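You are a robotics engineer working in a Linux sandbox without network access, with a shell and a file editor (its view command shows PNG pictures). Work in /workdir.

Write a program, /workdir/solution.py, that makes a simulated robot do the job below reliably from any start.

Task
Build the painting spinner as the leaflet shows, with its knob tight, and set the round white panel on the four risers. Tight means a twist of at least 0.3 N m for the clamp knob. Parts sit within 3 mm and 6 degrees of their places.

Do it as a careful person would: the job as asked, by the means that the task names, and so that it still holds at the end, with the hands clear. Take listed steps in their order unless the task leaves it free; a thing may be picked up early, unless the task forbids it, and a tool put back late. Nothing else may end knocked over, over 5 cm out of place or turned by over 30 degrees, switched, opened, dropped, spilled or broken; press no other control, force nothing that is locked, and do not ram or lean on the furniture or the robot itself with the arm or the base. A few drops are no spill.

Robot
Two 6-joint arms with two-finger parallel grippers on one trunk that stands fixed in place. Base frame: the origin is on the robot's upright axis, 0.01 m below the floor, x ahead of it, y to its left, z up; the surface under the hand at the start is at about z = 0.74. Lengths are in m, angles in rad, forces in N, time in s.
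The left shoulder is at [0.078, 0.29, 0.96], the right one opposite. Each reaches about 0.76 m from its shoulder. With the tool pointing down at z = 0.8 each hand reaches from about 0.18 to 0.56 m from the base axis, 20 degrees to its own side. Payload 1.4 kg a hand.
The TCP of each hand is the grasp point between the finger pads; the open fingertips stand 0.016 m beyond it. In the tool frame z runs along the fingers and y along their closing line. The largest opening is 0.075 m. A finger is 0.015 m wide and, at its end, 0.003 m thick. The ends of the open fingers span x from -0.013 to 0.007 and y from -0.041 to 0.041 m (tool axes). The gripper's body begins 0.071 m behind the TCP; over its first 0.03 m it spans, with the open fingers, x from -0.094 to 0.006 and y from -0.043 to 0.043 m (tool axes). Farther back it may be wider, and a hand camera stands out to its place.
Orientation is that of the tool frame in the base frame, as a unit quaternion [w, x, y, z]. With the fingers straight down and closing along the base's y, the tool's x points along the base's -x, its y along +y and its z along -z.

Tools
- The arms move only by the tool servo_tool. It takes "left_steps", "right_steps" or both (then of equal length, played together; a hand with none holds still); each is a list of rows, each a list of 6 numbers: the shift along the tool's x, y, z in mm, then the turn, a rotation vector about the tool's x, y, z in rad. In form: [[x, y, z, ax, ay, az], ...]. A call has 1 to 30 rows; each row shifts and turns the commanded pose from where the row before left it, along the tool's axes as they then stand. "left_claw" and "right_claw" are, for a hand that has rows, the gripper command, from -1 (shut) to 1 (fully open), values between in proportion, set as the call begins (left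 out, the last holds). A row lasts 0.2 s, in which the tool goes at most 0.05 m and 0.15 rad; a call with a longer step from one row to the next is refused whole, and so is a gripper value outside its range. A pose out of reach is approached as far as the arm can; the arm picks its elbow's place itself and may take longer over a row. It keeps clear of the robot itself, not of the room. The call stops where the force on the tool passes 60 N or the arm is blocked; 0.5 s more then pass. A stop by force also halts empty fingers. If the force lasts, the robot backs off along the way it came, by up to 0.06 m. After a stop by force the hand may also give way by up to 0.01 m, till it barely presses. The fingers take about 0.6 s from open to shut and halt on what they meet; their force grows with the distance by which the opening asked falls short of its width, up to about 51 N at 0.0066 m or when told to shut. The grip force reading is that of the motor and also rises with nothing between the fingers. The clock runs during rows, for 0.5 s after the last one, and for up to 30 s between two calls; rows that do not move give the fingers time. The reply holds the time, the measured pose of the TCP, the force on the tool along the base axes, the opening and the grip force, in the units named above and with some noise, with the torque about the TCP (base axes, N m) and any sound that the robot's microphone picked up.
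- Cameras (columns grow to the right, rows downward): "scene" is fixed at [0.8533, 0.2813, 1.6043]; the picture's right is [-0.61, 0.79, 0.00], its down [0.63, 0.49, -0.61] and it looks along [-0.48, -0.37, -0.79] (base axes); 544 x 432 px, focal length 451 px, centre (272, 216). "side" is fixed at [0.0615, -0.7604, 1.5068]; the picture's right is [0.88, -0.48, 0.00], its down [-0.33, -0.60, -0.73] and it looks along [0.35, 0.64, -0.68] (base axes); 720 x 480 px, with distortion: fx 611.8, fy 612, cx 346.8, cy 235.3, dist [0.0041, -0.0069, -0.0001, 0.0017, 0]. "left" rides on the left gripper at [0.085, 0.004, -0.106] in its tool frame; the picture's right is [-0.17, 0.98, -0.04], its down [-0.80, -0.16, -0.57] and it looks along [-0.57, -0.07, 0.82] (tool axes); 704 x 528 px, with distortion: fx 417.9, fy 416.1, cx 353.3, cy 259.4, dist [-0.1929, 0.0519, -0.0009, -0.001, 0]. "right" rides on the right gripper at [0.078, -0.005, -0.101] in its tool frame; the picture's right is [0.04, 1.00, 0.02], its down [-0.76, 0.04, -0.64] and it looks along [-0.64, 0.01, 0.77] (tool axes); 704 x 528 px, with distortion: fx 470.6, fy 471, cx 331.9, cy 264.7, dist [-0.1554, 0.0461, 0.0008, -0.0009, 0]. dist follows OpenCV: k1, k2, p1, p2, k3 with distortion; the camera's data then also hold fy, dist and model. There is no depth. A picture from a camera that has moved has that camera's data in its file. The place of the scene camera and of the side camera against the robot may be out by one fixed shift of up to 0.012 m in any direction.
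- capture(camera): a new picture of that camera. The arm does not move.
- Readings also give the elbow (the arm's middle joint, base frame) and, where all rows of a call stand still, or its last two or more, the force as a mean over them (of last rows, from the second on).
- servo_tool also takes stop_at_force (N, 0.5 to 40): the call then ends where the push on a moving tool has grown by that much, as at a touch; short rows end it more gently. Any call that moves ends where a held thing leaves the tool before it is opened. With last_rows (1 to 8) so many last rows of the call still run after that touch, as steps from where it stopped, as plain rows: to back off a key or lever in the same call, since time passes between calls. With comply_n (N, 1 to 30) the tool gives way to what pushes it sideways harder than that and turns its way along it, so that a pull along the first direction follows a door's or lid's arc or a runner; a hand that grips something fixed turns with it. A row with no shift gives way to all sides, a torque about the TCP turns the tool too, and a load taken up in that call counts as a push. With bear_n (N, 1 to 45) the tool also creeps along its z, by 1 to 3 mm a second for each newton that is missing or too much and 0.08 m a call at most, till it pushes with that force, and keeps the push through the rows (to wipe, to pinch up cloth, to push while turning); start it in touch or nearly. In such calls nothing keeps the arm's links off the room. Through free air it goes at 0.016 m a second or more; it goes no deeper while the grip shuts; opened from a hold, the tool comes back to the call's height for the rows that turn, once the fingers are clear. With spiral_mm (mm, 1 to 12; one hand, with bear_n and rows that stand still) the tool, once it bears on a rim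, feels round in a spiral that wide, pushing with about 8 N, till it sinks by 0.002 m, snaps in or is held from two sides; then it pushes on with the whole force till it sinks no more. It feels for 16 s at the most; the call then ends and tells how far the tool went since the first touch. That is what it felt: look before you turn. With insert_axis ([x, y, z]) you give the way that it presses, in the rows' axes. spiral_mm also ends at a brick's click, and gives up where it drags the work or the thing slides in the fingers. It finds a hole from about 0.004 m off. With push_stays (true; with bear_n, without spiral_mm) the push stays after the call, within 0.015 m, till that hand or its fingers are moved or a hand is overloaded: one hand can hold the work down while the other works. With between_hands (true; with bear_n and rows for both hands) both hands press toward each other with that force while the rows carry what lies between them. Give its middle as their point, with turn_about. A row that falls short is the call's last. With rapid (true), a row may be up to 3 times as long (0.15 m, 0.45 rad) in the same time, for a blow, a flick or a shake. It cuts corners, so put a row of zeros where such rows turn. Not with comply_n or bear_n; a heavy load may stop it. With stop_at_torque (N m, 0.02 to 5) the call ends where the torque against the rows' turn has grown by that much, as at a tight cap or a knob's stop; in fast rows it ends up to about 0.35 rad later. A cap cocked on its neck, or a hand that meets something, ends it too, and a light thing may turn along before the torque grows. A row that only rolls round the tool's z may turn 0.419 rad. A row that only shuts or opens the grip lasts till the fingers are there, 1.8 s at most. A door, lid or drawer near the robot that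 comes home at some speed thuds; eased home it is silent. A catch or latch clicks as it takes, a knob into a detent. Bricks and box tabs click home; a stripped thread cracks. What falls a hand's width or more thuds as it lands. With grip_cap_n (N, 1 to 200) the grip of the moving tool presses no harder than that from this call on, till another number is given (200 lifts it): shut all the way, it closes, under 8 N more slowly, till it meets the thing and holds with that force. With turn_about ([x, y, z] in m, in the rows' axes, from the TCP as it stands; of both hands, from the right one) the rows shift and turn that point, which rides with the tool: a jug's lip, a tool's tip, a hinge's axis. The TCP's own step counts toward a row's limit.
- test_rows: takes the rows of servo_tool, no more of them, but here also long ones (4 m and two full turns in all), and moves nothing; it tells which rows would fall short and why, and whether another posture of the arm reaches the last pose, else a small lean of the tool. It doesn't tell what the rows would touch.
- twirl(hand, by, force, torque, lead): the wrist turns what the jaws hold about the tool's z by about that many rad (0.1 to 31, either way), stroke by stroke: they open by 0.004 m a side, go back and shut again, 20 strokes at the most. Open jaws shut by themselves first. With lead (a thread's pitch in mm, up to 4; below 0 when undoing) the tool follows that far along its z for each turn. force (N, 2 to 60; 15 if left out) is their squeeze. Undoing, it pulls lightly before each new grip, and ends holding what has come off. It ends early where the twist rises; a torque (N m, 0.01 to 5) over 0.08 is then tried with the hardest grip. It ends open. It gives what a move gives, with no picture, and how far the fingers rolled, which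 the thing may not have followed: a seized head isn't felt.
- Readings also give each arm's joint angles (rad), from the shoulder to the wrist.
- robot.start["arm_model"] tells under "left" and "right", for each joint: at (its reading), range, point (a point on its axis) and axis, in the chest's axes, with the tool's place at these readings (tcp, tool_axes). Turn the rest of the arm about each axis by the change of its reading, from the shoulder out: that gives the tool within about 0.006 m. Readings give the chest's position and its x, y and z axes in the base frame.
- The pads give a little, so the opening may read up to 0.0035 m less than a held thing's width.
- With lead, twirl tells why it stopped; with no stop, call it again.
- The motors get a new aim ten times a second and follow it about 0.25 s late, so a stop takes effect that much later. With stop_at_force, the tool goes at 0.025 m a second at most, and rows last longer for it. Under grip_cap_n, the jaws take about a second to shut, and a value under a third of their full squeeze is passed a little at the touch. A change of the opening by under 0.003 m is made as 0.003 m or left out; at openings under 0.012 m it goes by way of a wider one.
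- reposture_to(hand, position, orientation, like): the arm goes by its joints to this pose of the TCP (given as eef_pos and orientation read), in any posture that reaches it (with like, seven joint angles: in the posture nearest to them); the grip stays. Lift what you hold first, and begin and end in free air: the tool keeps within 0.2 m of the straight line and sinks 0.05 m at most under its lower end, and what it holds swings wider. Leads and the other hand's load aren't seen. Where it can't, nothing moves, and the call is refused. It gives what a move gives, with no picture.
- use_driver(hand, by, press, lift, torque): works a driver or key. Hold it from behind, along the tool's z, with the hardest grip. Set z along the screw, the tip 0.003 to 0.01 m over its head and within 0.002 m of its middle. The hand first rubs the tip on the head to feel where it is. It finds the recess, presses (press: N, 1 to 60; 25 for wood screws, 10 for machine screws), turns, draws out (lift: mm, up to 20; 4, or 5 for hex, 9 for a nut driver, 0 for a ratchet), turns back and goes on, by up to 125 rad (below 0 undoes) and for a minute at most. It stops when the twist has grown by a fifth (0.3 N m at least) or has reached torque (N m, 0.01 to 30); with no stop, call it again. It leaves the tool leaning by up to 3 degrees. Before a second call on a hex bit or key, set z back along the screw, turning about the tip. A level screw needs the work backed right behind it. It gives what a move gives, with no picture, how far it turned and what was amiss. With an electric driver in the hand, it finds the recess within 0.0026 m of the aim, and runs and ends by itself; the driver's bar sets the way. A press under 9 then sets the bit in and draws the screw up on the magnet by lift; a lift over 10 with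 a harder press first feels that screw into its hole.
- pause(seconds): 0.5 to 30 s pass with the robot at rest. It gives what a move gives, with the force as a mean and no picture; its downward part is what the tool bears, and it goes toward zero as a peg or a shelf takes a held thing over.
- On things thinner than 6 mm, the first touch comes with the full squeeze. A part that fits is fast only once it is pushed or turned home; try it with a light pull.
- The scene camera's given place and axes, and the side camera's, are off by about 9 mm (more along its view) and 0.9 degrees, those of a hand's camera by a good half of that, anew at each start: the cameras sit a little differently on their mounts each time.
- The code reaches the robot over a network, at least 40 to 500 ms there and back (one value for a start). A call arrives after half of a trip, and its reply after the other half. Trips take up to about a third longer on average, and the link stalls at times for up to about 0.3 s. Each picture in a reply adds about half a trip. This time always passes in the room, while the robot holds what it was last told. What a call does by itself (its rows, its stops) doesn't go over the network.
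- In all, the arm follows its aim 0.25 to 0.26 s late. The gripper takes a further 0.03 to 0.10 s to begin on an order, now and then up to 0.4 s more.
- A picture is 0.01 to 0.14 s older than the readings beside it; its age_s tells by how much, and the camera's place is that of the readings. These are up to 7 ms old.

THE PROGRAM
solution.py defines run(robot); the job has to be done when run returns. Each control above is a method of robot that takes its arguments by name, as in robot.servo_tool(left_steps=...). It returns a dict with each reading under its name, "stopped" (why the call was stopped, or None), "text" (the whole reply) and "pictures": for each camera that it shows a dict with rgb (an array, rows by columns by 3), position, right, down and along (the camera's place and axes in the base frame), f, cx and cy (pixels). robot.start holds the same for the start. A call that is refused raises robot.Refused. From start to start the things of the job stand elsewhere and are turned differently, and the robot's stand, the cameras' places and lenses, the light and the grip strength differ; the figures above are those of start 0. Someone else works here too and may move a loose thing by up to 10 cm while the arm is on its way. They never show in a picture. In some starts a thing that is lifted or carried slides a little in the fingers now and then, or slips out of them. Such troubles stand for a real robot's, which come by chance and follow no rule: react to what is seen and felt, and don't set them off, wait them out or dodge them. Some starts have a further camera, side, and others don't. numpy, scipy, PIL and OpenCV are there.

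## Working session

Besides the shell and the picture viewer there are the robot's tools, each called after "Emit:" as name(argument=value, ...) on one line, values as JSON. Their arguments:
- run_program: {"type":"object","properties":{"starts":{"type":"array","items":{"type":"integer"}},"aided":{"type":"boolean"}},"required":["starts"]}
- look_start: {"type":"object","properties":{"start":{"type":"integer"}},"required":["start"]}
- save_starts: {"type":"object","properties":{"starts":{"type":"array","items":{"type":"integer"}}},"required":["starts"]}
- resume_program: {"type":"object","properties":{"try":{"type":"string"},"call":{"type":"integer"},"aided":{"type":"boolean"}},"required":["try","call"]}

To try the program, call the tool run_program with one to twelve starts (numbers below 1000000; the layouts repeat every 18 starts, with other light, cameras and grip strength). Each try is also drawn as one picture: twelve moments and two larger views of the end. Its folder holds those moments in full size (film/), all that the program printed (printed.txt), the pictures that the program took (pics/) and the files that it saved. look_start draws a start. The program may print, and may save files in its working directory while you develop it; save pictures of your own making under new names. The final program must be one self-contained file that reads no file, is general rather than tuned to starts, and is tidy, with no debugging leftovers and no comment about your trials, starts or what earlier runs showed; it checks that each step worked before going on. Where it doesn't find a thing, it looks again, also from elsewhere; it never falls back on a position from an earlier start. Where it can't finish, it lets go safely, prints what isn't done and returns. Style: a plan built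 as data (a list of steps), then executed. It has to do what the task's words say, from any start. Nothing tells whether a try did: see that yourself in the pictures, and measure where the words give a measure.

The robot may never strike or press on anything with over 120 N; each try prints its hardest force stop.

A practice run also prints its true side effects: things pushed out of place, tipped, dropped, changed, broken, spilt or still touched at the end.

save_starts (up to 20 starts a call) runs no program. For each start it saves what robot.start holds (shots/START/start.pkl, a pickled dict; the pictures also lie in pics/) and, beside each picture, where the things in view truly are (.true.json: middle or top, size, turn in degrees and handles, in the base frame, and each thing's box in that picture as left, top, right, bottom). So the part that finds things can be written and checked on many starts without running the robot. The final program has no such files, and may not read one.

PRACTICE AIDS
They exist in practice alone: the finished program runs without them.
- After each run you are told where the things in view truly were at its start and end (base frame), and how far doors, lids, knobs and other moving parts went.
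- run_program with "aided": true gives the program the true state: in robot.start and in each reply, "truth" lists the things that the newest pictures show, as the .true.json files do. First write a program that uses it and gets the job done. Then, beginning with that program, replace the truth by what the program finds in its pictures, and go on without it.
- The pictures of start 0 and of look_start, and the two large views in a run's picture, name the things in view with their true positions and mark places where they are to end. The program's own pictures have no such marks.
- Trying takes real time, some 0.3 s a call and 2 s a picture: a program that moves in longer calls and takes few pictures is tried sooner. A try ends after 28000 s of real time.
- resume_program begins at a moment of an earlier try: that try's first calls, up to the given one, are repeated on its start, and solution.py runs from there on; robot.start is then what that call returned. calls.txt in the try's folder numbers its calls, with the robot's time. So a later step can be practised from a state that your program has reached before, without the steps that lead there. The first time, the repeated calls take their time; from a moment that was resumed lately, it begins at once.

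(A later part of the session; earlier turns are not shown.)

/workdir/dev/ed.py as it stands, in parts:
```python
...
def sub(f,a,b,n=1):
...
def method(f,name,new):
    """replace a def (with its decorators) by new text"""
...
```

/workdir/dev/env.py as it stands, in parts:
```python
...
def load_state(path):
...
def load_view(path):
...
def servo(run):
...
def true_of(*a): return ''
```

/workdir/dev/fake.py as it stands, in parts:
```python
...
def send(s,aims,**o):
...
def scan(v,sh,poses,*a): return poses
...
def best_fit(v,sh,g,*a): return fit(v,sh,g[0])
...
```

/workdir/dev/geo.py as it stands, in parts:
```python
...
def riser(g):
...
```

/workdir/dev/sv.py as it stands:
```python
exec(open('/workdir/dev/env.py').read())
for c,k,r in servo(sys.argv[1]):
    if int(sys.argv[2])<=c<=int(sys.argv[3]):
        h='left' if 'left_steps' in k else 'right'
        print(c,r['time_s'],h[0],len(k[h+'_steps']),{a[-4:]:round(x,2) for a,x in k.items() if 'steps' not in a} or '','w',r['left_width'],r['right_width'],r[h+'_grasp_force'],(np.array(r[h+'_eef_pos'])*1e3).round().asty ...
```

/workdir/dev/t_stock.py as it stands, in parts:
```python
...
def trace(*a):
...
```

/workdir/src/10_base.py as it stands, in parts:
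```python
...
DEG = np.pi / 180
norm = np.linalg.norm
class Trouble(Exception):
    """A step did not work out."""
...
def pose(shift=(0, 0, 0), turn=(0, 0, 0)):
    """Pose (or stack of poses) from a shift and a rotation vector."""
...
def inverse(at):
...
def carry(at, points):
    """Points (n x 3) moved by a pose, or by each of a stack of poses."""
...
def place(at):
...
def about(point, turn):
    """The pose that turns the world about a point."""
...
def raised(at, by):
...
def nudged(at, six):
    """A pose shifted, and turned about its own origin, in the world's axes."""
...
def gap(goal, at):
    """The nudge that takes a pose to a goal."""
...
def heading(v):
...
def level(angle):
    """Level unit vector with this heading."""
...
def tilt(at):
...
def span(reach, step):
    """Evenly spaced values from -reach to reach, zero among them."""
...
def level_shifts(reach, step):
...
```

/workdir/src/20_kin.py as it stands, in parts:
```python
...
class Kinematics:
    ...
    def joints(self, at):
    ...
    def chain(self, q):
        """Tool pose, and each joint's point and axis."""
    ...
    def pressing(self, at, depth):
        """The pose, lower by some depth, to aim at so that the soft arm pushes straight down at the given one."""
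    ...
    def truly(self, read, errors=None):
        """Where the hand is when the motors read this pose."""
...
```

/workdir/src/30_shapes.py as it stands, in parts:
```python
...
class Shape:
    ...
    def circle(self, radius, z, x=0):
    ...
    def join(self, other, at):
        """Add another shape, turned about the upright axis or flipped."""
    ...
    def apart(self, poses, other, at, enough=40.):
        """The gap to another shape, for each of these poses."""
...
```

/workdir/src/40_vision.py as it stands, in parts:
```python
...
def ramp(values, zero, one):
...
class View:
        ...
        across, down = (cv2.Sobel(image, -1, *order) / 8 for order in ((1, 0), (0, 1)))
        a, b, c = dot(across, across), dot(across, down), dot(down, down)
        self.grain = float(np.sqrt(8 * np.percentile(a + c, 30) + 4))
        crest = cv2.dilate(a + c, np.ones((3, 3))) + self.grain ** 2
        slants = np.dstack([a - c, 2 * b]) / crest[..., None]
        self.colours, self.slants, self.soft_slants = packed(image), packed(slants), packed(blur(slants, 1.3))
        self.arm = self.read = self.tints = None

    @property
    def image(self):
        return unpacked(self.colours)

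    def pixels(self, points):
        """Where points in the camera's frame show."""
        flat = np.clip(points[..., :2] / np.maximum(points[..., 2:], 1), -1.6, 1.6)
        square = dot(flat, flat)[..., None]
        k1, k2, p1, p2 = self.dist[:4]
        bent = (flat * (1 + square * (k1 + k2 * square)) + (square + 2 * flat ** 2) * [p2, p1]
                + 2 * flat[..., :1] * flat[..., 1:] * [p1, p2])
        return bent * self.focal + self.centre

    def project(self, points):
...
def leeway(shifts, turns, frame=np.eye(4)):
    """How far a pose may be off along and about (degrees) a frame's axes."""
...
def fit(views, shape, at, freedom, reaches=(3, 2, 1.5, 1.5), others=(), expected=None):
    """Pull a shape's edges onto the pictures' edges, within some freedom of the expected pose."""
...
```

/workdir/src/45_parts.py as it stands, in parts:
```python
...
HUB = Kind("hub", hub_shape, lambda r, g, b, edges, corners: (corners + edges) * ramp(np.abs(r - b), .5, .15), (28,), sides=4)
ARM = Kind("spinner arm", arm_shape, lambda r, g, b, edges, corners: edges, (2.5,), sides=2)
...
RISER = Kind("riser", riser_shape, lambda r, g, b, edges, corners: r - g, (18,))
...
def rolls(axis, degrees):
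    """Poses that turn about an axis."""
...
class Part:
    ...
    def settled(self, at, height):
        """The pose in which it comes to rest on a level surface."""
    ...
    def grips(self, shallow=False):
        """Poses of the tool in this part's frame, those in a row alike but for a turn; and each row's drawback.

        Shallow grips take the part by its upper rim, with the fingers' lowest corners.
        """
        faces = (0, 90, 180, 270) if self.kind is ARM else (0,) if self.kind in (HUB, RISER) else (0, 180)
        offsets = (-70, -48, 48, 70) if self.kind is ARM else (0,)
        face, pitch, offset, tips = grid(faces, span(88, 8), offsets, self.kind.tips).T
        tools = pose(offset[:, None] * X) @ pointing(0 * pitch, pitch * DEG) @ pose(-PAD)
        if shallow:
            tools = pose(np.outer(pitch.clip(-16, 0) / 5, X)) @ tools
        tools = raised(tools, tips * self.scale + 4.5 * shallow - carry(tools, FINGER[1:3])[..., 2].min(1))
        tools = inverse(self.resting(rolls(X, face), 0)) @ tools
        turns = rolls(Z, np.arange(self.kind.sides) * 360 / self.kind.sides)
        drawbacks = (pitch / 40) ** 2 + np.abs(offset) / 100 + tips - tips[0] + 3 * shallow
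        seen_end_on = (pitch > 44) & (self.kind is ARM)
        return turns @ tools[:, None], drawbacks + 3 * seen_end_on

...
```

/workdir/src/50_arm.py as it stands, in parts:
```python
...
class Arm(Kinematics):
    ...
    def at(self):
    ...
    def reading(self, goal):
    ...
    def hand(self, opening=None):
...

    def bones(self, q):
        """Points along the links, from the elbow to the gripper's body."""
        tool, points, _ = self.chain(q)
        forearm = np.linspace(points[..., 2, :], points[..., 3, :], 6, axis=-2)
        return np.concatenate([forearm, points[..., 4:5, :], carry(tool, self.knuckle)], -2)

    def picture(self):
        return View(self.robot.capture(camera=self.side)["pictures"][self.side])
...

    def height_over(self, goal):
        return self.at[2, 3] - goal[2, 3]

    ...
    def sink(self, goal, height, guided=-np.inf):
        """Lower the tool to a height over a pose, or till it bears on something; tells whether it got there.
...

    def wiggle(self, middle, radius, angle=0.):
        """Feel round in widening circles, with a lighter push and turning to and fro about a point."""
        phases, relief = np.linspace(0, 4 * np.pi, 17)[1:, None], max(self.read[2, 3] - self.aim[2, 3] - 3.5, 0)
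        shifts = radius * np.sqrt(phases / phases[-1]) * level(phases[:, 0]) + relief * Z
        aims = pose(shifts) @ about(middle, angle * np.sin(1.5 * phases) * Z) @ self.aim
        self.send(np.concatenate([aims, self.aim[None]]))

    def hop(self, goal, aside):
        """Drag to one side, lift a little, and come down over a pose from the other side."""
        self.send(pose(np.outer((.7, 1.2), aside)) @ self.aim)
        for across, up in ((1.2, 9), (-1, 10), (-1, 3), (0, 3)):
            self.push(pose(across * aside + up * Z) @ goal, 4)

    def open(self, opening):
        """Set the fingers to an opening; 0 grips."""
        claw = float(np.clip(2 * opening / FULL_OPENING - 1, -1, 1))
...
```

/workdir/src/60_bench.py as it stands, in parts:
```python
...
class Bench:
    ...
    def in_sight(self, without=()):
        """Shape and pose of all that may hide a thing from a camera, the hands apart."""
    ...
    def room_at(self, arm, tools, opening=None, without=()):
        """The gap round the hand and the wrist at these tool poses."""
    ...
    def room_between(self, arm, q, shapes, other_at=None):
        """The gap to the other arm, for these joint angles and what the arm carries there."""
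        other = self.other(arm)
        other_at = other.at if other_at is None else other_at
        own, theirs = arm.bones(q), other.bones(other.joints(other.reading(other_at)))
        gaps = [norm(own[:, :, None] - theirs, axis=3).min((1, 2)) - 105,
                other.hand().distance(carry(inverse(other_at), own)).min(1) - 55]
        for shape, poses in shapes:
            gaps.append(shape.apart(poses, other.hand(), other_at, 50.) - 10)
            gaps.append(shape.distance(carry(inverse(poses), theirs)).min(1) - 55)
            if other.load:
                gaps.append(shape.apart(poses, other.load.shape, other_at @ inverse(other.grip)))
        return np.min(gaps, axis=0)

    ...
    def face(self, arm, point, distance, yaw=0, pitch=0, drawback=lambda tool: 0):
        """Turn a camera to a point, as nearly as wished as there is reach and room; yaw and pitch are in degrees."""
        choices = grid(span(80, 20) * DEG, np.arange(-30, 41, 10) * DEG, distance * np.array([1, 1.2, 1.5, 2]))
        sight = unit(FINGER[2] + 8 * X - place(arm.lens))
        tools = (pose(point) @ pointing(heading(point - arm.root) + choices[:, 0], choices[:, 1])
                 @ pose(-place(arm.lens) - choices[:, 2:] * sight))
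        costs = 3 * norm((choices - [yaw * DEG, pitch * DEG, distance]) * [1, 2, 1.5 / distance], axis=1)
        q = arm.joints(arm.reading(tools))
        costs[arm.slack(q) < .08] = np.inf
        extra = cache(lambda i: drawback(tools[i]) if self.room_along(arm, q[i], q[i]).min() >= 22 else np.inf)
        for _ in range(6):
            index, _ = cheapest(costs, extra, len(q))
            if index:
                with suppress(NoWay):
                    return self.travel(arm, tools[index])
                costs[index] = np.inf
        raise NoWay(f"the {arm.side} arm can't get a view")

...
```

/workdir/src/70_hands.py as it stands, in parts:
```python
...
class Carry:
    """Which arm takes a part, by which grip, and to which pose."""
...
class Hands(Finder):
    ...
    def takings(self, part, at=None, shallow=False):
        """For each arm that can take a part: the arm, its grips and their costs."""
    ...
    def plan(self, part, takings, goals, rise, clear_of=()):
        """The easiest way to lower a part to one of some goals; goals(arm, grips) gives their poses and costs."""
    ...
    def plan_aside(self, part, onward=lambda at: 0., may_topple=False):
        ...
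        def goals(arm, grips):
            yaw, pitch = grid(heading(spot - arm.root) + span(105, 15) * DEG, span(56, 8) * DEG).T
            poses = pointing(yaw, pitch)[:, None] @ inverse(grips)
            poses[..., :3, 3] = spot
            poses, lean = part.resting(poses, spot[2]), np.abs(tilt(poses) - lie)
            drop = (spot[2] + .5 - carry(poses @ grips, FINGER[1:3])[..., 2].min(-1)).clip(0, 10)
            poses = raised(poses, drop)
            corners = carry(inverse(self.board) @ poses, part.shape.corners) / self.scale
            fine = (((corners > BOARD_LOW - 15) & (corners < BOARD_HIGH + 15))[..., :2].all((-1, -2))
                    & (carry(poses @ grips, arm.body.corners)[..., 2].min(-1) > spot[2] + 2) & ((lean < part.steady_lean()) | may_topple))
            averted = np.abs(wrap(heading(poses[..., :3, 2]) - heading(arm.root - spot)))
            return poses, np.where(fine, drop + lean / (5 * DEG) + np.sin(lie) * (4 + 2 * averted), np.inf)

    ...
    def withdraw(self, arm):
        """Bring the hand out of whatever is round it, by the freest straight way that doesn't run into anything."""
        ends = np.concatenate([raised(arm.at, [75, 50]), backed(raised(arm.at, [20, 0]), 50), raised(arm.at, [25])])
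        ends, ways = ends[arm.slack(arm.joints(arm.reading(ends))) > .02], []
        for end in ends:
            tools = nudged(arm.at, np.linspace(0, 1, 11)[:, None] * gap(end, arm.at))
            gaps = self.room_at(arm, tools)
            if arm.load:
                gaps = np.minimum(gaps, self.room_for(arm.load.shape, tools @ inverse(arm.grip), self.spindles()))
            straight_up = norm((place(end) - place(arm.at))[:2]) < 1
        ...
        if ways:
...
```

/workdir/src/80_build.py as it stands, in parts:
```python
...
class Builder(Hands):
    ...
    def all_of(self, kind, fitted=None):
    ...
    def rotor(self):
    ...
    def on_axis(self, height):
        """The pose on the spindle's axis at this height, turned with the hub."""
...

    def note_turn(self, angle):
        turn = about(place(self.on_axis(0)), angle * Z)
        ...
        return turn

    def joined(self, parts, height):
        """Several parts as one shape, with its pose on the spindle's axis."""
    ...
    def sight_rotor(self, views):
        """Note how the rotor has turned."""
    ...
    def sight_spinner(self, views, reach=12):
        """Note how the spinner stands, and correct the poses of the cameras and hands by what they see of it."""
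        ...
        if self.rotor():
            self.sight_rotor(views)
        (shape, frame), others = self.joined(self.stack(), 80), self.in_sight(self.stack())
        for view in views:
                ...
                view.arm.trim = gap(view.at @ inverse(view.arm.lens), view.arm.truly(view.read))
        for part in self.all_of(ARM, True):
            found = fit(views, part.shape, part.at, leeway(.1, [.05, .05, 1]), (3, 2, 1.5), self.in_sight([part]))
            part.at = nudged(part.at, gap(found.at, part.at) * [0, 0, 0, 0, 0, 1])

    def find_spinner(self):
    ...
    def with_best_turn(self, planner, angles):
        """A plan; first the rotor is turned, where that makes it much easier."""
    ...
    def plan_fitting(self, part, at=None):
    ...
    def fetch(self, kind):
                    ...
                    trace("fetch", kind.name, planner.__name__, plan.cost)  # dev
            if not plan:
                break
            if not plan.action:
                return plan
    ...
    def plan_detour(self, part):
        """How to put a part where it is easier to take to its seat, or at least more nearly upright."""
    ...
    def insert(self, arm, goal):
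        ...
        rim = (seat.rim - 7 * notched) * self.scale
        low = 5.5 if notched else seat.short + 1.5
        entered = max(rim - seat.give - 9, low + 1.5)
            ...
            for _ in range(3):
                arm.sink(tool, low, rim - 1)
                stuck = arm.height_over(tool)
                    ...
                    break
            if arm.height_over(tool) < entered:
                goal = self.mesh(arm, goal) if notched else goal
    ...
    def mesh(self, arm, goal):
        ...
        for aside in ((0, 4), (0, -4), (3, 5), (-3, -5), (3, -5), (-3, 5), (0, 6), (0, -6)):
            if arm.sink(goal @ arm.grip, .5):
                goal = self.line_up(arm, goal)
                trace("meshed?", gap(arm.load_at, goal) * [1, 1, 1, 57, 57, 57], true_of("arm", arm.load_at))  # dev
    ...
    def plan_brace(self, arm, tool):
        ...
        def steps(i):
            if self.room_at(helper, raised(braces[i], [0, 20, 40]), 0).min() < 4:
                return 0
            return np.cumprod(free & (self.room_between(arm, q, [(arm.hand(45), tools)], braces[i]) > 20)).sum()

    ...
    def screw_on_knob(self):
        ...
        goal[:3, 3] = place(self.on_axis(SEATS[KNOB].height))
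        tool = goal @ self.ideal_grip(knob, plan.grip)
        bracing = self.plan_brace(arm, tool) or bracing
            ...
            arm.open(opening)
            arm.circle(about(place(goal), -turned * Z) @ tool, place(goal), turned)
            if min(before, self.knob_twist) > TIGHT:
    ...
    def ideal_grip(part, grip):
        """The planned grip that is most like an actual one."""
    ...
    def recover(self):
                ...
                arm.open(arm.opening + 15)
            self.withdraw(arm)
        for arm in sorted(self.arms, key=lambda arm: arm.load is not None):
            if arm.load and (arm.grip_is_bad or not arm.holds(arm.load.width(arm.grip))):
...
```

```bash
cd /workdir; cat dev/ed.py; sed -n 1,200p dev/harness.py | tail -32; W=170 dev/tr 033_start168 400 420 "tie\|CHECKP\| foot \|sink"; echo; W=170 dev/tr 033_start166 760 786 "tie\|CHECKP\| foot \|sink"; echo; W=170 dev/tr 033_start164 790 812 "tie\|CHECKP\| foot \|sink\|rotor"; W=170 dev/tr 033_start165 655 680 "tie\|CHECKP\| foot \|sink\|rotor"
```

```text
import re
def sub(f,a,b,n=1):
    f='/workdir/'+(f if '.' in f else 'src/'+f+'.py'); s=open(f).read(); assert s.count(a)>=1 and (n==0 or s.count(a)==n),(f,s.count(a),a[:70]); open(f,'w').write(s.replace(a,b))
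def method(f,name,new):
    """replace a def (with its decorators) by new text"""
    f='/workdir/'+(f if '.' in f else 'src/'+f+'.py'); s=open(f).read()
    m=list(re.finditer(r'^( *)(@\w+\n\1)?def %s\('%name,s,re.M)); assert len(m)==1,(f,name,len(m)); m=m[0]; ind=len(m.group(1))
    e=re.compile(r'\n+(?= {0,%d}\S)'%ind).search(s,m.end()); end=e.start() if e else len(s.rstrip('\n'))
    new=new.strip('\n')
    open(f,'w').write(s[:m.start()]+new+s[end:] if new else s[:m.start()].rstrip('\n')+s[end:])
    b=u.load()
    for a in b.arms:
        if 'left_eef_pos' in robot.start: old=a.read; a.note(robot.start); trace('restored',gap(old,a.read))
    b.put_board(b.board,b.scale)
    for a in b.arms: a.body=body_shape(50).finished()
    for p in b.parts: p.shape=Part(p.kind,b.scale).shape; p.__dict__.setdefault('home',p.at if p.kind in(WASHER,RISER) and not p.fitted else None)
    return b
class _Robot:
    def __init__(s,r): s.r=r; s.start=r.start; s.Refused=r.Refused; _D.last=r.start
    def __getattr__(s,n):
        def call(**k):
            r=getattr(s.r,n)(**k); _D.calls+=1; _D.t=r.get('time_s',_D.t)
            if 'truth' in r:
                _D.last=r
                for t in r['truth']: _D.truth[t['name'],tuple(np.round(t['centre'],2))]=t
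            if n=='servo_tool':
                with open('servo.pkl','ab') as f: _pk.dump((_D.calls,k,{a:r[a] for a in r if a not in('text','truth','pictures')}),f)
            if n=='capture': _D.pic=r['pictures'][k['camera']]
            odd=[(a,r[a]) for a in r if not a.startswith(('left_','right_','chest','left joints','right joints')) and a not in('text','time_s','truth','pictures') and r[a]]
            if odd: trace('ODD',odd)
            extra=[l for l in r.get('text','').split('\n') if l.split(':')[0] not in r and n!='capture' and l.strip()]
            if extra: trace('TEXT',extra)
            return r
        return call
def resume(robot):
    b=restore(robot,STATE); n=getattr(b,'done',0)
    if getattr(b,'tag','')=='trouble': b.recover()
    for step in PLAN[n:STOP]:
        if not carry_out(b,*step): print('Not done',step[0]); break
        b.done=n=n+1; checkpoint(b,step[0])
    b.finish()
STOP=None
401 turn 50.00 .06 .03 [-2.54 -1.1 -4.59 -.74 .59 -.14] [-1.1 -2.2 12.2] kn(459 -153 864 y-170 t1) hu(458 -152 828 y158 t1)
402 turn 100.00 .00 .03 [-3.15 -.22 -4.35 -.07 .88 -.28] [-3.5 -1.1 9.5] kn(459 -152 864 y141 t1) hu(458 -152 828 y157 t1)
403 turn 150.00 .04 .03 [-2.98 .17 -4.25 .56 .65 -.34] [-1.5 -.6 8.7] kn(459 -153 864 y91 t1) hu(458 -152 828 y156 t1)
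404 turn 170.00 .03 .03 [-1.58 1.34 -4.3 .39 .65 -.23] [-1.2 -.7 6.6] kn(458 -153 864 y70 t1) hu(458 -152 828 y155 t1)
409 TROUBLE screw the clamp knob tight the right hand met something ['screw_on_knob', 'glide']

764 rotor .35 1146 [2.19 .75 -.17 -.07 .43 -.39] hu(525 -83 826 y177 t0)
764 fit#70 seated riser sc .62 n186 [519.3 -174.9 870.3] tilt .4 [.18 -.11 -.13 .26 .36 0.] ['ri(521 -186 861 y23 t0)']
764 spin 30.00 right .63
769 rotor .30 711 [-1.51 -1.27 -.59 -.05 -.07 -.49] hu(525 -83 826 y177 t0)
777 rotor .16 637 [-.84 -1.56 -.61 0 .02 1.51] hu(525 -84 826 y-154 t0)
777 TROUBLE set riser 3 in its arm's middle hole the spinner is not as expected ['fit_part', 'fetch', 'with_best_turn', 'spin', 'sight_spinner', 'sight_rotor']

793 fit#86 confirm panel sc .67 n586 [527.8 -451.6 817.] tilt .1 [.18 .7 -0.] [.67]
793 take panel .66 1.50 ro(520 -451 813 y-126 t0)
796 fit#87 confirm panel sc .44 n59 [532.3 -453.3 817.1] tilt .1 [4.51 -1.76 .01] [.59]
796 TROUBLE lay the panel on the risers the panel seems to have moved ['lay_panel', 'take_panel']
810 fit#88 confirm panel sc .66 n585 [527.7 -451.6 817.1] tilt .1 [-.09 -.02 .03] [.66]
810 take panel .65 1.50 ro(520 -451 813 y-126 t0)
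660 fit#68 confirm panel sc .68 n564 [401.7 -345.1 808.5] tilt .1 [.28 .22 .09] [.68]
660 take panel 3.00 15.00 ro(402 -345 805 y72 t0)
663 fit#69 confirm panel sc .24 n112 [394.6 -349.5 808.5] tilt .1 [-7.06 -4.43 -.01] [.46]
663 TROUBLE lay the panel on the risers the panel seems to have moved ['lay_panel', 'take_panel']
678 fit#70 confirm panel sc .68 n563 [401.8 -345.2 808.6] tilt .1 [.14 -.1 .08] [.68]
678 take panel 3.00 15.00 ro(402 -345 805 y72 t0)
```

```bash
cd /workdir; (cd dev; python sv.py 033_start168 394 424); W=150 dev/tr 033_start168 385 400 "tie\|CHECKP\| foot \|sink";  W=150 dev/tr 033_start168 410 445 "tie\|CHECKP\| foot \|sink" | head -20; cd dev; python v.py 033_start166 769 777
```

```text
394 691.8 r 2  w 0.0745 0.0286 55.6 [ 456 -158  873] [1.6, -1.3, 12.5]
395 692.8 r 2  w 0.0745 0.0286 55.0 [ 456 -159  872] [0.9, 0.1, 14.7]
396 695.3 l 3 {'claw': -1.0} w 0.0 0.0286 42.3 [ 178 -107 1001] [0.5, 1.0, -0.4]
397 700.0 l 18  w 0.0 0.0286 42.1 [319 220 993] [0.8, -1.2, 0.0]
398 703.6 l 15  w 0.0 0.0286 41.8 [527 -43 892] [-2.3, 0.6, 0.0]
400 705.5 l 5  w 0.0 0.0286 41.8 [527 -49 850] [1.8, -0.2, 0.5]
401 708.3 r 11  w 0.0 0.0286 54.8 [ 455 -156  872] [-1.1, -2.2, 12.2]
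402 711.1 r 11  w 0.0 0.0286 55.1 [ 455 -154  871] [-3.5, -1.1, 9.5]
403 713.9 r 11  w 0.0 0.0286 55.0 [ 458 -152  872] [-1.5, -0.6, 8.7]
404 715.6 r 5  w 0.0 0.0286 54.6 [ 458 -152  872] [-1.2, -0.7, 6.6]
405 717.0 r 3 {'claw': 0.09} w 0.0 0.0405 0.1 [ 456 -151  868] [-0.6, -0.5, 0.8]
406 723.6 r 30  w 0.0 0.0405 0.1 [ 445 -173  864] [-2.5, -5.0, 6.0]
407 725.1 r 5  w 0.0 0.0405 0.1 [ 445 -175  866] [-2.4, -7.3, 6.7]
408 726.1 r 2  w 0.0 0.0405 0.0 [ 445 -175  866] [-2.5, -6.7, 6.7]
409 727.9 r 6  w 0.0 0.0405 0.2 [ 444 -177  866] [0.5, -1.7, 2.9]
410 729.3 r 3 {'claw': 0.48} w 0.0 0.0554 0.0 [ 440 -178  866] [-1.9, -1.6, 4.6]
411 731.7 r 8  w 0.0 0.0554 0.1 [ 441 -177  938] [-0.4, 0.5, -0.5]
412 733.1 l 3 {'claw': -0.6} w 0.015 0.0554 0.2 [527 -49 849] [-3.0, 0.5, 0.7]
413 735.4 l 8  w 0.015 0.0554 0.0 [528 -48 920] [0.2, 0.0, 0.1]
414 740.2 r 21  w 0.015 0.0554 0.0 [ 304 -340  988] [0.8, -0.5, 0.9]
415 745.6 l 24  w 0.015 0.0554 0.1 [309 342 988] [1.4, 0.0, 0.9]
416 747.0 r 3 {'claw': 1.0} w 0.015 0.0751 0.1 [ 304 -340  988] [0.2, -0.3, -0.1]
417 749.5 r 9  w 0.015 0.0751 0.1 [ 353 -122  978] [1.0, -0.5, 0.1]
419 752.2 r 9  w 0.015 0.0751 0.0 [ 354 -202  981] [0.7, 1.0, 0.3]
421 754.9 r 9  w 0.015 0.0751 0.0 [ 410 -259  982] [-2.5, -0.6, -0.7]
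423 760.5 r 3 {'claw': 0.09} w 0.015 0.0411 0.1 [ 410 -259  982] [0.1, -0.4, -0.4]
424 763.7 r 13  w 0.015 0.0411 0.1 [ 458 -158  900] [0.6, -0.6, 0.4]
388 rotor .45 1302 [-.38 -.04 .72 -.04 .12 -1.68] hu(458 -153 828 y159 t0)
388 fit#57 held clamp knob sc .65 n68 [455.7 -158.5 899.7] tilt 1.5 [.16 -.02 -.25 .08 -.04 -.04]
388 lined [.83 -4.36 35.71] kn(459 -155 890 y-118 t1) fo(457 -152 782 y-95 t0) hu(458 -153 828 y159 t0)
392 hover [.3 .07 11.84] kn(458 -151 866 y-120 t1) hu(458 -153 828 y159 t0)
395 brace 18 19 68.53 -60.00 60.00
422 rotor .60 2074 [.17 -.19 .97 -.1 -.19 -25.45] hu(458 -152 828 y-136 t0)
422 brace 22 22 132.94 -15.00 70.00
425 rotor .62 576 [.21 1.43 -.06 -.05 .01 .04] hu(458 -152 828 y-136 t0)
425 brace 22 22 132.99 -15.00 70.00
432 turn 220.00 .04 .00 [-2.06 .15 -3.04 -.08 .69 -1.03] [.5 .3 6.2] kn(457 -152 863 y81 t0) hu(457 -152 828 y-137 t0)
433 turn 270.00 .04 .00 [-2.55 .27 -2.76 .06 .77 -.88] [.6 0. 10.3] kn(457 -152 863 y31 t0) hu(457 -152 828 y-137 t0)
434 turn 320.00 .04 .00 [-2.75 .15 -2.74 -.18 .58 -.97] [-1.4 -.5 5.7] kn(457 -152 863 y-19 t0) hu(457 -152 828 y-138 t0)
435 turn 370.00 .04 .00 [-1.99 .25 -2.82 -.18 .58 -.91] [-.3 -.4 8.4] kn(458 -152 863 y-69 t0) hu(457 -152 828 y-139 t0)
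436 turn 380.00 .03 .00 [-1.14 .81 -.3 .23 .16 -.85] [1.4 -.8 5.8] kn(458 -151 863 y-79 t0) hu(458 -151 828 y-141 t0)
443 turn 430.00 .07 .00 [-2.12 .74 .01 -.18 .08 -.89] [2. 1.1 .2] kn(458 -152 863 y-126 t0) hu(458 -152 828 y-146 t0)
444 turn 480.00 .02 .00 [-2.59 1.04 -.39 -.24 .4 -1.37] [-.6 -.4 -.4] kn(457 -152 863 y-175 t0) hu(457 -152 828 y-146 t0)
445 turn 530.00 .08 .00 [-2.39 1.59 .55 0. .43 -.84] [1. .1 .3] kn(457 -152 862 y134 t0) hu(457 -152 828 y-146 t0)
```

View /tmp/a.png

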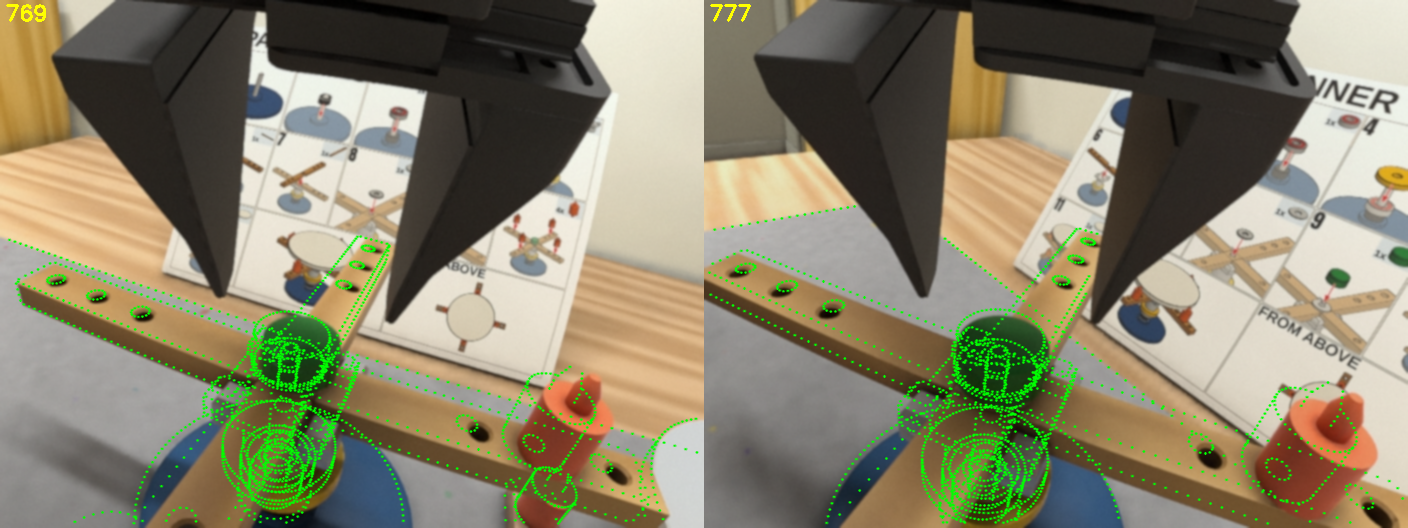

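```bash
cd /workdir/dev; ls ../runs/033_start168/film; grep " take " ../runs/033_start168/trace.txt | grep knob; python - <<'E'
exec(open('/workdir/dev/env.py').read())
b=load_state('033_start168/states/409.pkl'); R,L=b.arms
print(gap(R.aim,R.read)*[1,1,1,57,57,57],R.joints(R.read),R.joints(R.aim),place(R.at),place(b.on_axis(124.5)),180-tilt(R.at)/DEG)
q=R.joints(R.aim)[None]; t=nudged(R.truly(R.aim),R.trim)
print(b.room_between(R,q,[(R.hand(),t[None])]),b.room_at(R,t[None]), R.hand().apart(R.aim[None],b.TRUNK,np.eye(4)))
for c,k,r in servo('033_start168'):
    if 404<=c<=411 and 'right_steps' in k: print(c,r['right_joint angles'],r['right_moment'],r['left_ft_force'],r['left_eef_pos'])
E
python v.py 033_start168 400p 388p
```

```text
00_0s.png
01_37s.png
02_77s.png
03_151s.png
04_247s.png
05_344s.png
06_433s.png
07_592s.png
08_814s.png
09_1002s.png
10_1178s.png
11_1371s.png
372 t651 take clamp knob right 2.80 lean 24.01 24.00
[ 0.8   1.8  -0.3   0.55 -0.04  1.03] [ 0.25  0.62  1.45  1.08  1.18 -1.3 ] [ 0.25  0.63  1.44  1.09  1.17 -1.32] [ 442.99 -177.46  875.56] [ 454.83 -154.18  864.04] 19.758172434215055
[40.] [-4.06] [40.]
404 [0.405, 0.686, 0.0, 1.318, 1.21, 1.951, 1.714] [-0.11, -0.03, 0.03] [0.0, 0.3, 0.2] [0.5271, -0.0492, 0.8488]
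405 [0.405, 0.691, 0.0, 1.321, 1.208, 1.941, 1.716] [-0.01, 0.01, 0.01] [-0.5, -0.1, 0.2] [0.5271, -0.0492, 0.8488]
406 [0.251, 0.59, 0.0, 1.51, 0.988, 1.171, -1.168] [-0.03, 0.14, -0.41] [0.3, 2.3, 1.3] [0.5248, -0.0477, 0.8476]
407 [0.25, 0.627, 0.0, 1.443, 1.084, 1.169, -1.314] [-0.02, 0.19, -0.45] [-0.3, 2.6, 1.4] [0.5235, -0.0469, 0.847]
408 [0.25, 0.627, 0.0, 1.443, 1.084, 1.169, -1.314] [0.0, 0.18, -0.44] [-0.9, 4.2, 0.7] [0.5235, -0.0469, 0.847]
409 [0.248, 0.623, 0.0, 1.449, 1.084, 1.176, -1.297] [0.06, 0.08, -0.16] [0.2, 2.4, 0.3] [0.5238, -0.0474, 0.8473]
410 [0.248, 0.623, 0.0, 1.449, 1.1, 1.175, -1.292] [0.09, -0.08, -0.1] [0.1, 0.9, 0.1] [0.5245, -0.0479, 0.8477]
411 [0.25, 0.586, 0.0, 1.218, 1.363, 1.175, -1.283] [0.01, 0.0, 0.01] [0.7, 0.8, -0.2] [0.5262, -0.0489, 0.8486]Traceback (most recent call last):
  File "/workdir/dev/v.py", line 8, in <module>
    v=load_view('%s/views/%04d.pkl'%(sys.argv[1],c)); s=v.d['scale']; items=[(board_shape().finished(s),v.d['board'])]
  File "<string>", line 29, in load_view
IndexError: list index out of range
```

View /tmp/a.png

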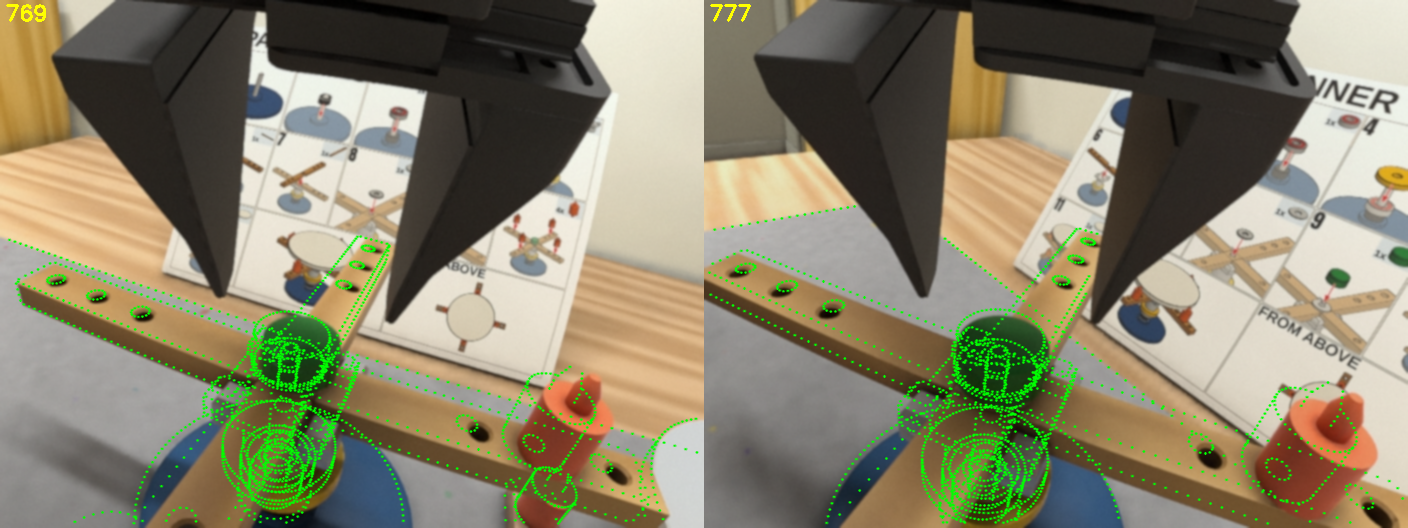

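```bash
cd /workdir/dev; python - <<'E'
import glob,re
import numpy as np
out=[]
for f in sorted(glob.glob('/workdir/runs/03*/trace.txt')+glob.glob('/workdir/runs/02[56]*/trace.txt')):
    L=open(f).read().splitlines(); hov=None; sink=None; zs=[]; tw=[]
    for l in L:
        if ' hover ' in l and 'kn(' in l and not zs: hov=(float(re.findall(r'-?\d+\.?\d*',l.split('hover')[1])[2]),float(l.split('kn(')[1].split()[2]))
        if hov and not zs and ' sink ' in l: sink=[float(x) for x in re.findall(r'-?\d+\.?\d*',l.split('sink')[1])]
        if '  turn ' in l and 'kn(' in l: zs.append(float(l.split('kn(')[1].split()[2])); tw.append([float(x) for x in l.split('turn')[1].split()[:3]])
    if hov and zs: out.append('%s e%.1f touch%.1f/%.0f f%.0f T%.2f@%d'%(f[23:26],hov[1]-zs[-1]-hov[0],sink[4],zs[0]-zs[-1],sink[7],tw[-1][1]-tw[-1][2],tw[-1][0]))
print(' | '.join(out))
E
```

```text
12/ e-2.8 touch5.8/4 f6 T0.63@1530 | 16/ e-0.5 touch5.1/6 f11 T0.56@1853 | 3/t e-2.6 touch6.3/6 f13 T0.56@2055 | 8/t e-2.2 touch4.6/5 f11 T0.56@1569 | 108 e-0.2 touch3.5/5 f9 T0.64@1594 | 109 e-0.0 touch4.5/5 f10 T0.56@1680 | 112 e-1.6 touch6.4/6 f8 T0.62@2031 | 113 e-3.1 touch7.0/6 f8 T0.55@2684 | 114 e-1.4 touch5.8/6 f13 T0.57@2027 | 117 e-1.2 touch5.4/6 f9 T0.55@1685 | 110 e-1.2 touch7.6/7 f11 T0.65@2243 | 115 e-1.8 touch5.4/5 f12 T0.56@1665 | 119 e-2.3 touch7.7/6 f7 T0.64@2195 | 121 e0.6 touch2.3/5 f10 T0.60@1617 | 122 e-2.8 touch5.7/6 f13 T0.60@1895 | 123 e-1.5 touch6.5/6 f8 T0.66@2688 | 111 e-1.4 touch6.5/6 f9 T0.58@2018 | 116 e-2.0 touch4.1/4 f11 T0.58@1523 | 124 e-0.7 touch5.4/6 f8 T0.59@1851 | 128 e-1.3 touch7.0/7 f12 T0.55@2232 | 136 e-2.2 touch6.2/6 f7 T0.55@1906 | 143 e-1.3 touch6.5/6 f14 T0.59@1914 | 144 e-0.8 touch5.2/5 f9 T0.68@1597 | 147 e-1.9 touch6.3/6 f10 T0.57@2155 | 155 e-2.3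 touch6.3/6 f11 T0.58@2176 | 157 e-2.2 touch5.1/5 f12 T0.60@1668 | 161 e-0.4 touch5.3/6 f13 T0.56@1909 | 162 e-0.1 touch4.5/5 f9 T0.64@1592 | 163 e-0.2 touch3.6/5 f15 T0.63@1692 | 164 e-1.7 touch7.6/7 f6 T0.65@2265 | 165 e-1.4 touch6.4/7 f8 T0.58@2309 | 166 e-1.8 touch4.7/5 f13 T0.59@1884 | 167 e-2.1 touch6.0/6 f8 T0.58@2770 | 168 e-3.8 touch8.0/6 f15 T0.56@1987 | 170 e-2.7 touch6.5/5 f8 T0.56@2034 | 171 e-1.1 touch4.8/6 f14 T0.60@1699 | 172 e-2.7 touch6.9/6 f9 T0.60@1909
```

```bash
cd /workdir/dev; python - <<'E'
exec(open('ed.py').read())
method('50_arm','bones','''
    def bones(self, q):
        """Points along the links, from the upper arm to the gripper's body."""
        tool, points, _ = self.chain(q)
        upper, fore = (np.linspace(points[..., i, :], points[..., i + 1, :], 6, axis=-2)[..., 1:, :] for i in (1, 2))
        return np.concatenate([upper, fore, points[..., 4:5, :], carry(tool, self.knuckle)], -2)
''')
sub('60_bench',".min((1, 2)) - 105,",".min((1, 2)) - 110,")
sub('60_bench',"own)).min(1) - 55]","own)).min(1) - 60]")
sub('60_bench',"theirs)).min(1) - 55)","theirs)).min(1) - 60)")
sub('70_hands','''            gaps = self.room_at(arm, tools)
            if arm.load:''','''            q = arm.joints(arm.reading(tools))
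            gaps = np.minimum(self.room_at(arm, tools), self.room_between(arm, q, [(arm.hand(), tools)]))
            if arm.load:''')
sub('80_build','''            self.withdraw(arm)
        for arm in sorted''','''            with suppress(Trouble if self.unrest > 1 else NoWay):
                self.withdraw(arm)
        for arm in sorted''')
sub('80_build','''            if self.room_at(helper, raised(braces[i], [0, 20, 40]), 0).min() < 4:
                return 0
''','''            if (self.room_at(helper, raised(braces[i], [0, 20, 40]), 0).min() < 4
                    or self.room_between(arm, q[:1], [(arm.hand(45), tools[:1])], raised(braces[i], 40))[0] < 20):
                return 0
''')
method('80_build','sight_rotor','''
    def sight_turn(self, parts, views, degrees, play):
        """Note by about which of some angles these parts have turned; they may seem shifted by some play."""
        (shape, frame), others = self.joined(parts, 106), self.in_sight(parts)
        turned = scan(views, shape, frame @ rolls(Z, degrees), level_shifts(play, 1.5), others)[0]
        found = best_fit(views, shape, [frame, turned], leeway(play / 3, [.1, .1, 4]), others)
        trace("rotor", len(parts), found.score, found.count, gap(found.at, frame) * [1, 1, 1, 57, 57, 57], true_of("hub"))  # dev
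        if found.evidence < .15:
            raise Trouble("the spinner is not as expected")
        self.note_turn(gap(found.at, frame)[5], parts)
''')
method('80_build','note_turn','''
    def note_turn(self, angle, parts=()):
        """Note that the rotor, or only some parts of it, have turned."""
        turn = about(place(self.on_axis(0)), angle * Z)
        for part in parts or self.rotor():
            part.at = turn @ part.at
''')
sub('80_build','''            self.sight_rotor(views)
''','''            self.sight_turn(self.rotor(), views, span(90 if len(self.rotor()) == 2 else 45, 1.5), 1.5)
''')
sub('80_build','''        for part in self.all_of(ARM, True):
            found = fit(views, part.shape, part.at, leeway(.1, [.05, .05, 1]), (3, 2, 1.5), self.in_sight([part]))
            part.at = nudged(part.at, gap(found.at, part.at) * [0, 0, 0, 0, 0, 1])
''','''        for spoke in self.all_of(ARM, True) if len(views) > 1 else ():
            risers = [riser for riser in self.all_of(RISER, True) if abs((inverse(spoke.at) @ riser.at)[1, 3]) < 30]
            with suppress(Trouble):
                self.sight_turn([spoke, *risers], views, span(4, .5), .3)
''')
sub('80_build','''            if arm.height_over(tool) < entered:''','''            if arm.height_over(tool) + seat.give * ramp(arm.force[2], 4, 8) < entered:''')
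sub('45_parts','''(0,) if self.kind in (HUB, RISER) else (0, 180)''','''(0,) if self.kind is HUB else (0, 180)''')
sub('80_build','''            if not plan:
                break
            if not plan.action:''','''            plan = plan or self.with_best_turn(lambda: self.plan_detour(part), (25, 45))
            if not plan:
                break
            if not plan.action:''')
sub('80_build','''        tool = goal @ self.ideal_grip(knob, plan.grip)''','''        tool = raised(goal @ self.ideal_grip(knob, plan.grip), 2.5)''')
sub('80_build','''            arm.circle(about(place(goal), -turned * Z) @ tool, place(goal), turned)''','''            arm.circle(about(place(goal), -turned * Z) @ raised(tool, 5), place(goal), turned)''')
E
grep -n "note_turn" ../src/*.py; cat > /tmp/t1.py <<'E'
exec(open('/workdir/dev/env.py').read())
b=load_state('033_start170/states/613.pkl')
for cs in ((630,631),(643,644)):
    vs=[load_view('033_start170/views/%04d.pkl'%c) for c in cs]
    for v in vs: v.arm=b.arms[v.d['side']=='left']; v.read=None
    t=time.time(); b.sight_spinner(vs); print(time.time()-t)
b=load_state('033_start170/states/850.pkl'); p=b.all_of(RISER,False)[0]
for ang in (0,-25,25,45):
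    b.note_turn(ang*DEG); t=time.time(); pl=b.plan_detour(p); print(ang,pl.cost,pl and (pl.arm.side,place(pl.goal),pl.goal[:3,2]),time.time()-t); b.note_turn(-ang*DEG)
    if pl: best=pl
for i in range(3):
    p.at=p.settled(best.goal,b.board[2,3]); print('fit',b.plan_fitting(p).cost); best=b.plan_detour(p); print(best.cost,best.arm.side,place(best.goal),best.goal[:3,2])
E
OMP_NUM_THREADS=1 python /tmp/t1.py
```

```text
../src/80_build.py:47:    def note_turn(self, angle, parts=()):
../src/80_build.py:83:        self.note_turn(gap(found.at, frame)[5], parts)
../src/80_build.py:151:        self.note_turn(angle)
../src/80_build.py:162:                self.note_turn(angle)
../src/80_build.py:164:                self.note_turn(-angle)
../src/80_build.py:486:        self.note_turn(-5 * DEG)
foot 0.7179073395523945 328 [0.28 0.52 0.48]
rotor 4 0.3932232634289215 862 [-0.17 -0.34  0.42 -0.06  0.03  0.02] 
  tie right 0.5006762823738292 482 [-0.37  0.18  0.86  0.1  -0.02  0.11]
  tie left 0.4809322003179628 929 [ 0.87 -0.94 -0.07 -0.1   0.    0.08]
rotor 1 0.5203336030919534 276 [-0.01 -0.01 -0.02 -0.02 -0.03  3.73] 
rotor 2 0.6500207110887075 428 [-0.02 -0.04 -0.02 -0.02  0.01 -0.02] 
2.679424524307251
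foot 0.7326737067237358 331 [-0.02  0.11  0.53]
rotor 4 0.5526542858983237 816 [ 0.1  -0.43  0.64 -0.04  0.02 -0.42] 
  tie right 0.6028804849213099 467 [-0.    0.13  0.95  0.12  0.17 -0.01]
  tie left 0.6217598898260378 855 [ 0.78 -1.04  0.15 -0.07  0.03 -0.01]
rotor 1 0.5376308304022497 253 [ 0.01 -0.02 -0.01 -0.02 -0.02 -0.06] 
rotor 2 0.6547722440387772 416 [ 0.   -0.04  0.01 -0.01  0.    0.02] 
2.4995064735412598
0 26.212186107060948 ('left', array([384.73,  20.75, 761.27]), array([-0.65, -0.76, -0.03])) 2.1508090496063232
-25 inf Carry(cost=inf, part=None, arm=None, grip=None, goal=None, action=None, second=None) 0.3107161521911621
25 50.67702868426336 ('right', array([384.73,  20.75, 761.27]), array([ 0.86, -0.51, -0.03])) 2.640519142150879
45 inf Carry(cost=inf, part=None, arm=None, grip=None, goal=None, action=None, second=None) 0.29296207427978516
fit inf
44.43443518651901 right [385.58 -34.98 761.27] [ 0.63 -0.78 -0.03]
fit inf
44.55353665967341 right [384.73  20.75 761.27] [ 0.7  -0.71 -0.03]
fit inf
44.5651088440543 right [384.73  20.75 761.27] [ 0.7  -0.71 -0.03]
```

```bash
cd /workdir/dev; cat > /tmp/t1.py <<'E'
exec(open('/workdir/dev/env.py').read())
b=load_state('033_start170/states/850.pkl'); p=b.all_of(RISER,False)[0]
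best=b.plan_detour(p); p.at=p.settled(best.goal,b.board[2,3]); f=b.plan_fitting(p); print('fit',f.cost, 180-tilt(p.at@f.grip)/DEG,180-tilt(f.goal@f.grip)/DEG)
d=b.plan_detour(p); print(d.cost,d.arm.side,place(d.goal),d.goal[:3,2])
p.at=about(place(p.at),85*DEG*Z)@p.at; print(p.at[:3,2])
for a,G,c in b.takings(p):
    print(a.side,[(round(x,1),round(180-tilt(g)/DEG),round(g[2,0],1)) for g,x in zip(G,c)])
E
OMP_NUM_THREADS=1 python /tmp/t1.py | sed 's/np.float64//g'
```

```text
fit 6.093894824994562 33.99999999999994 56.00000000000003
14.593160323638342 left [384.73  20.75 761.37] [-0.76  0.65  0.03]
[ 0.7  -0.72  0.  ]
right [((8.3), 88, (1.0)), ((4.6), 108, (-1.0)), ((3.0), 116, (-0.9)), ((2.9), 124, (-0.8)), ((4.0), 132, (-0.7)), ((5.9), 132, (0.7)), ((3.3), 124, (0.8)), ((2.9), 116, (0.9)), ((3.4), 108, (1.0)), ((4.1), 100, (1.0)), ((6.3), 92, (1.0))]
left [((4.6), 108, (-1.0)), ((3.0), 116, (-0.9)), ((2.4), 124, (-0.8)), ((2.3), 132, (-0.7)), ((3.0), 140, (-0.6)), ((4.6), 148, (-0.5))]
```

```bash
cd /workdir/dev; python - <<'E'
exec(open('ed.py').read())
sub('70_hands','(4 + 2 * averted)','(4 + 6 * averted)')
E
cat > /tmp/t1.py <<'E'
exec(open('/workdir/dev/env.py').read())
b=load_state('033_start170/states/850.pkl'); p=b.all_of(RISER,False)[0]; at=p.at
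for ang in map(int,sys.argv[1:]):
    p.at=pose((-60,60,0))@about(place(at),ang*DEG*Z)@at; out=[ang]
    for i in range(4):
        f=b.plan_fitting(p); d=b.plan_detour(p) if f.cost>12 else Carry()
        out.append('f%.1f d%.1f'%(f.cost,d.cost))
        if not d<f: break
        p.at=p.settled(d.goal,b.board[2,3]); out.append('%.0f/%.0f'%(heading(p.at[:3,2])/DEG,tilt(p.at)/DEG))
    print(out)
E
(OMP_NUM_THREADS=1 python /tmp/t1.py 0 45 90 135 > /tmp/o1 &); OMP_NUM_THREADS=1 python /tmp/t1.py 180 225 270 315; sleep 5; cat /tmp/o1
```

```text
[180, 'finf d18.9', '139/90', 'f4.8 dinf']
[225, 'finf d19.5', '139/90', 'f4.8 dinf']
[270, 'finf d24.1', '-146/90', 'f5.4 dinf']
[315, 'finf d26.4', '-131/90', 'f6.1 dinf']
[0, 'finf d27.5', '-146/90', 'f5.4 dinf']
[45, 'finf d21.2', '139/90', 'f4.8 dinf']
[90, 'f6.6 dinf']
[135, 'f11.8 dinf']
```

```bash
cd /workdir/dev; python - <<'E'
exec(open('ed.py').read())
method('50_arm','sink','''
    def sink(self, goal, height, guided=-np.inf, gently=False):
        """Lower the tool to a height over a pose, or till it bears on something; tells whether it got there.

        Below the height from which the load is guided, the tool goes faster and gives way sideways.
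        """
        aim, unloaded, aside = self.height_over(goal) - self.lag, min(self.force[2], 2), np.zeros(3)
        while self.height_over(goal) > height:
            over = self.height_over(goal)
            lag, push = over - aim, self.force[2] - unloaded
            if lag > 8 or lag > 4 and push > 7 or gently and lag > 1 and self.force[2] > 3.5:
                return False
            aim -= 2 if gently else np.clip(over - height + 1, 2.5, 10 if over < guided - 8 and lag < 3 else 3.5)
            if over < guided:
                aside[:2] += .3 * self.force[:2] * ramp(norm(self.force[:2]), 1.5, 4)
            press = min(over - aim, max(push - 2, 0) * .8) if lag > 1.5 else 0
            self.push(self.pressing(pose(aside) @ raised(goal, aim + press), press))
            trace("  sink", aim, press, gap(self.at, goal)[:3], self.force)  # dev
        return True
''')
method('50_arm','wiggle','''
    def wiggle(self, middle, radius, angle=0.):
        """Feel round in widening circles, with a lighter push and turning to and fro about a point."""
        phases = np.linspace(0, 4 * np.pi, 17)[1:, None]
        shifts = radius * np.sqrt(phases / phases[-1]) * level(phases[:, 0]) + max(self.lag - 3.5, 0) * Z
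        aims = pose(shifts) @ about(middle, angle * np.sin(1.5 * phases) * Z) @ self.aim
        self.send(np.concatenate([aims, self.aim[None]]))
''')
method('50_arm','hop','''
    def hop(self, goal, aside):
        """Drag to one side, lift a little, and come down over a pose from the other side."""
        low = self.height_over(goal) - .6 * self.lag
        self.send(pose(np.outer((.7, 1.2), aside)) @ self.aim)
        for across, up in ((1.2, 5), (-1, 6), (-1, 0), (0, 0)):
            self.push(pose(across * aside + (low + up) * Z) @ goal, 4)
''')
sub('50_arm','''    def height_over(self, goal):''','''    @property
    def lag(self):
        """How far the tool stays above its aim."""
        return self.read[2, 3] - self.aim[2, 3]

    def height_over(self, goal):''')
sub('80_build','arm.sink(tool, low, rim - 1)','arm.sink(tool, low, rim - 1, notched)')
sub('80_build','low = 5.5 if notched else','low = 8.5 if notched else')
sub('80_build','''            if arm.sink(goal @ arm.grip, .5):
''','''            arm.sink(goal @ arm.grip, .5, gently=True)
            if arm.height_over(goal @ arm.grip) < 4.5:
''')
E
cd ..; for r in 033_start161 033_start171 033_start172 033_start166 031_start143; do grep "CHECKP.*notch up" runs/$r/trace.txt | cut -c1-60; done; echo "STOP=7" > /tmp/s7.py; python build.py dev runs/033_start161/states/214.pkl /tmp/s7.py
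```

```text
214 t403 CHECKPOINT lay an arm in the hub, notch up wall 808
362 t652 CHECKPOINT lay an arm in the hub, notch up wall 105
222 t416 CHECKPOINT lay an arm in the hub, notch up wall 778
314 t591 CHECKPOINT lay an arm in the hub, notch up wall 119
213 t330 CHECKPOINT lay an arm in the hub, notch up wall 476
2645 lines 266481 chars
```

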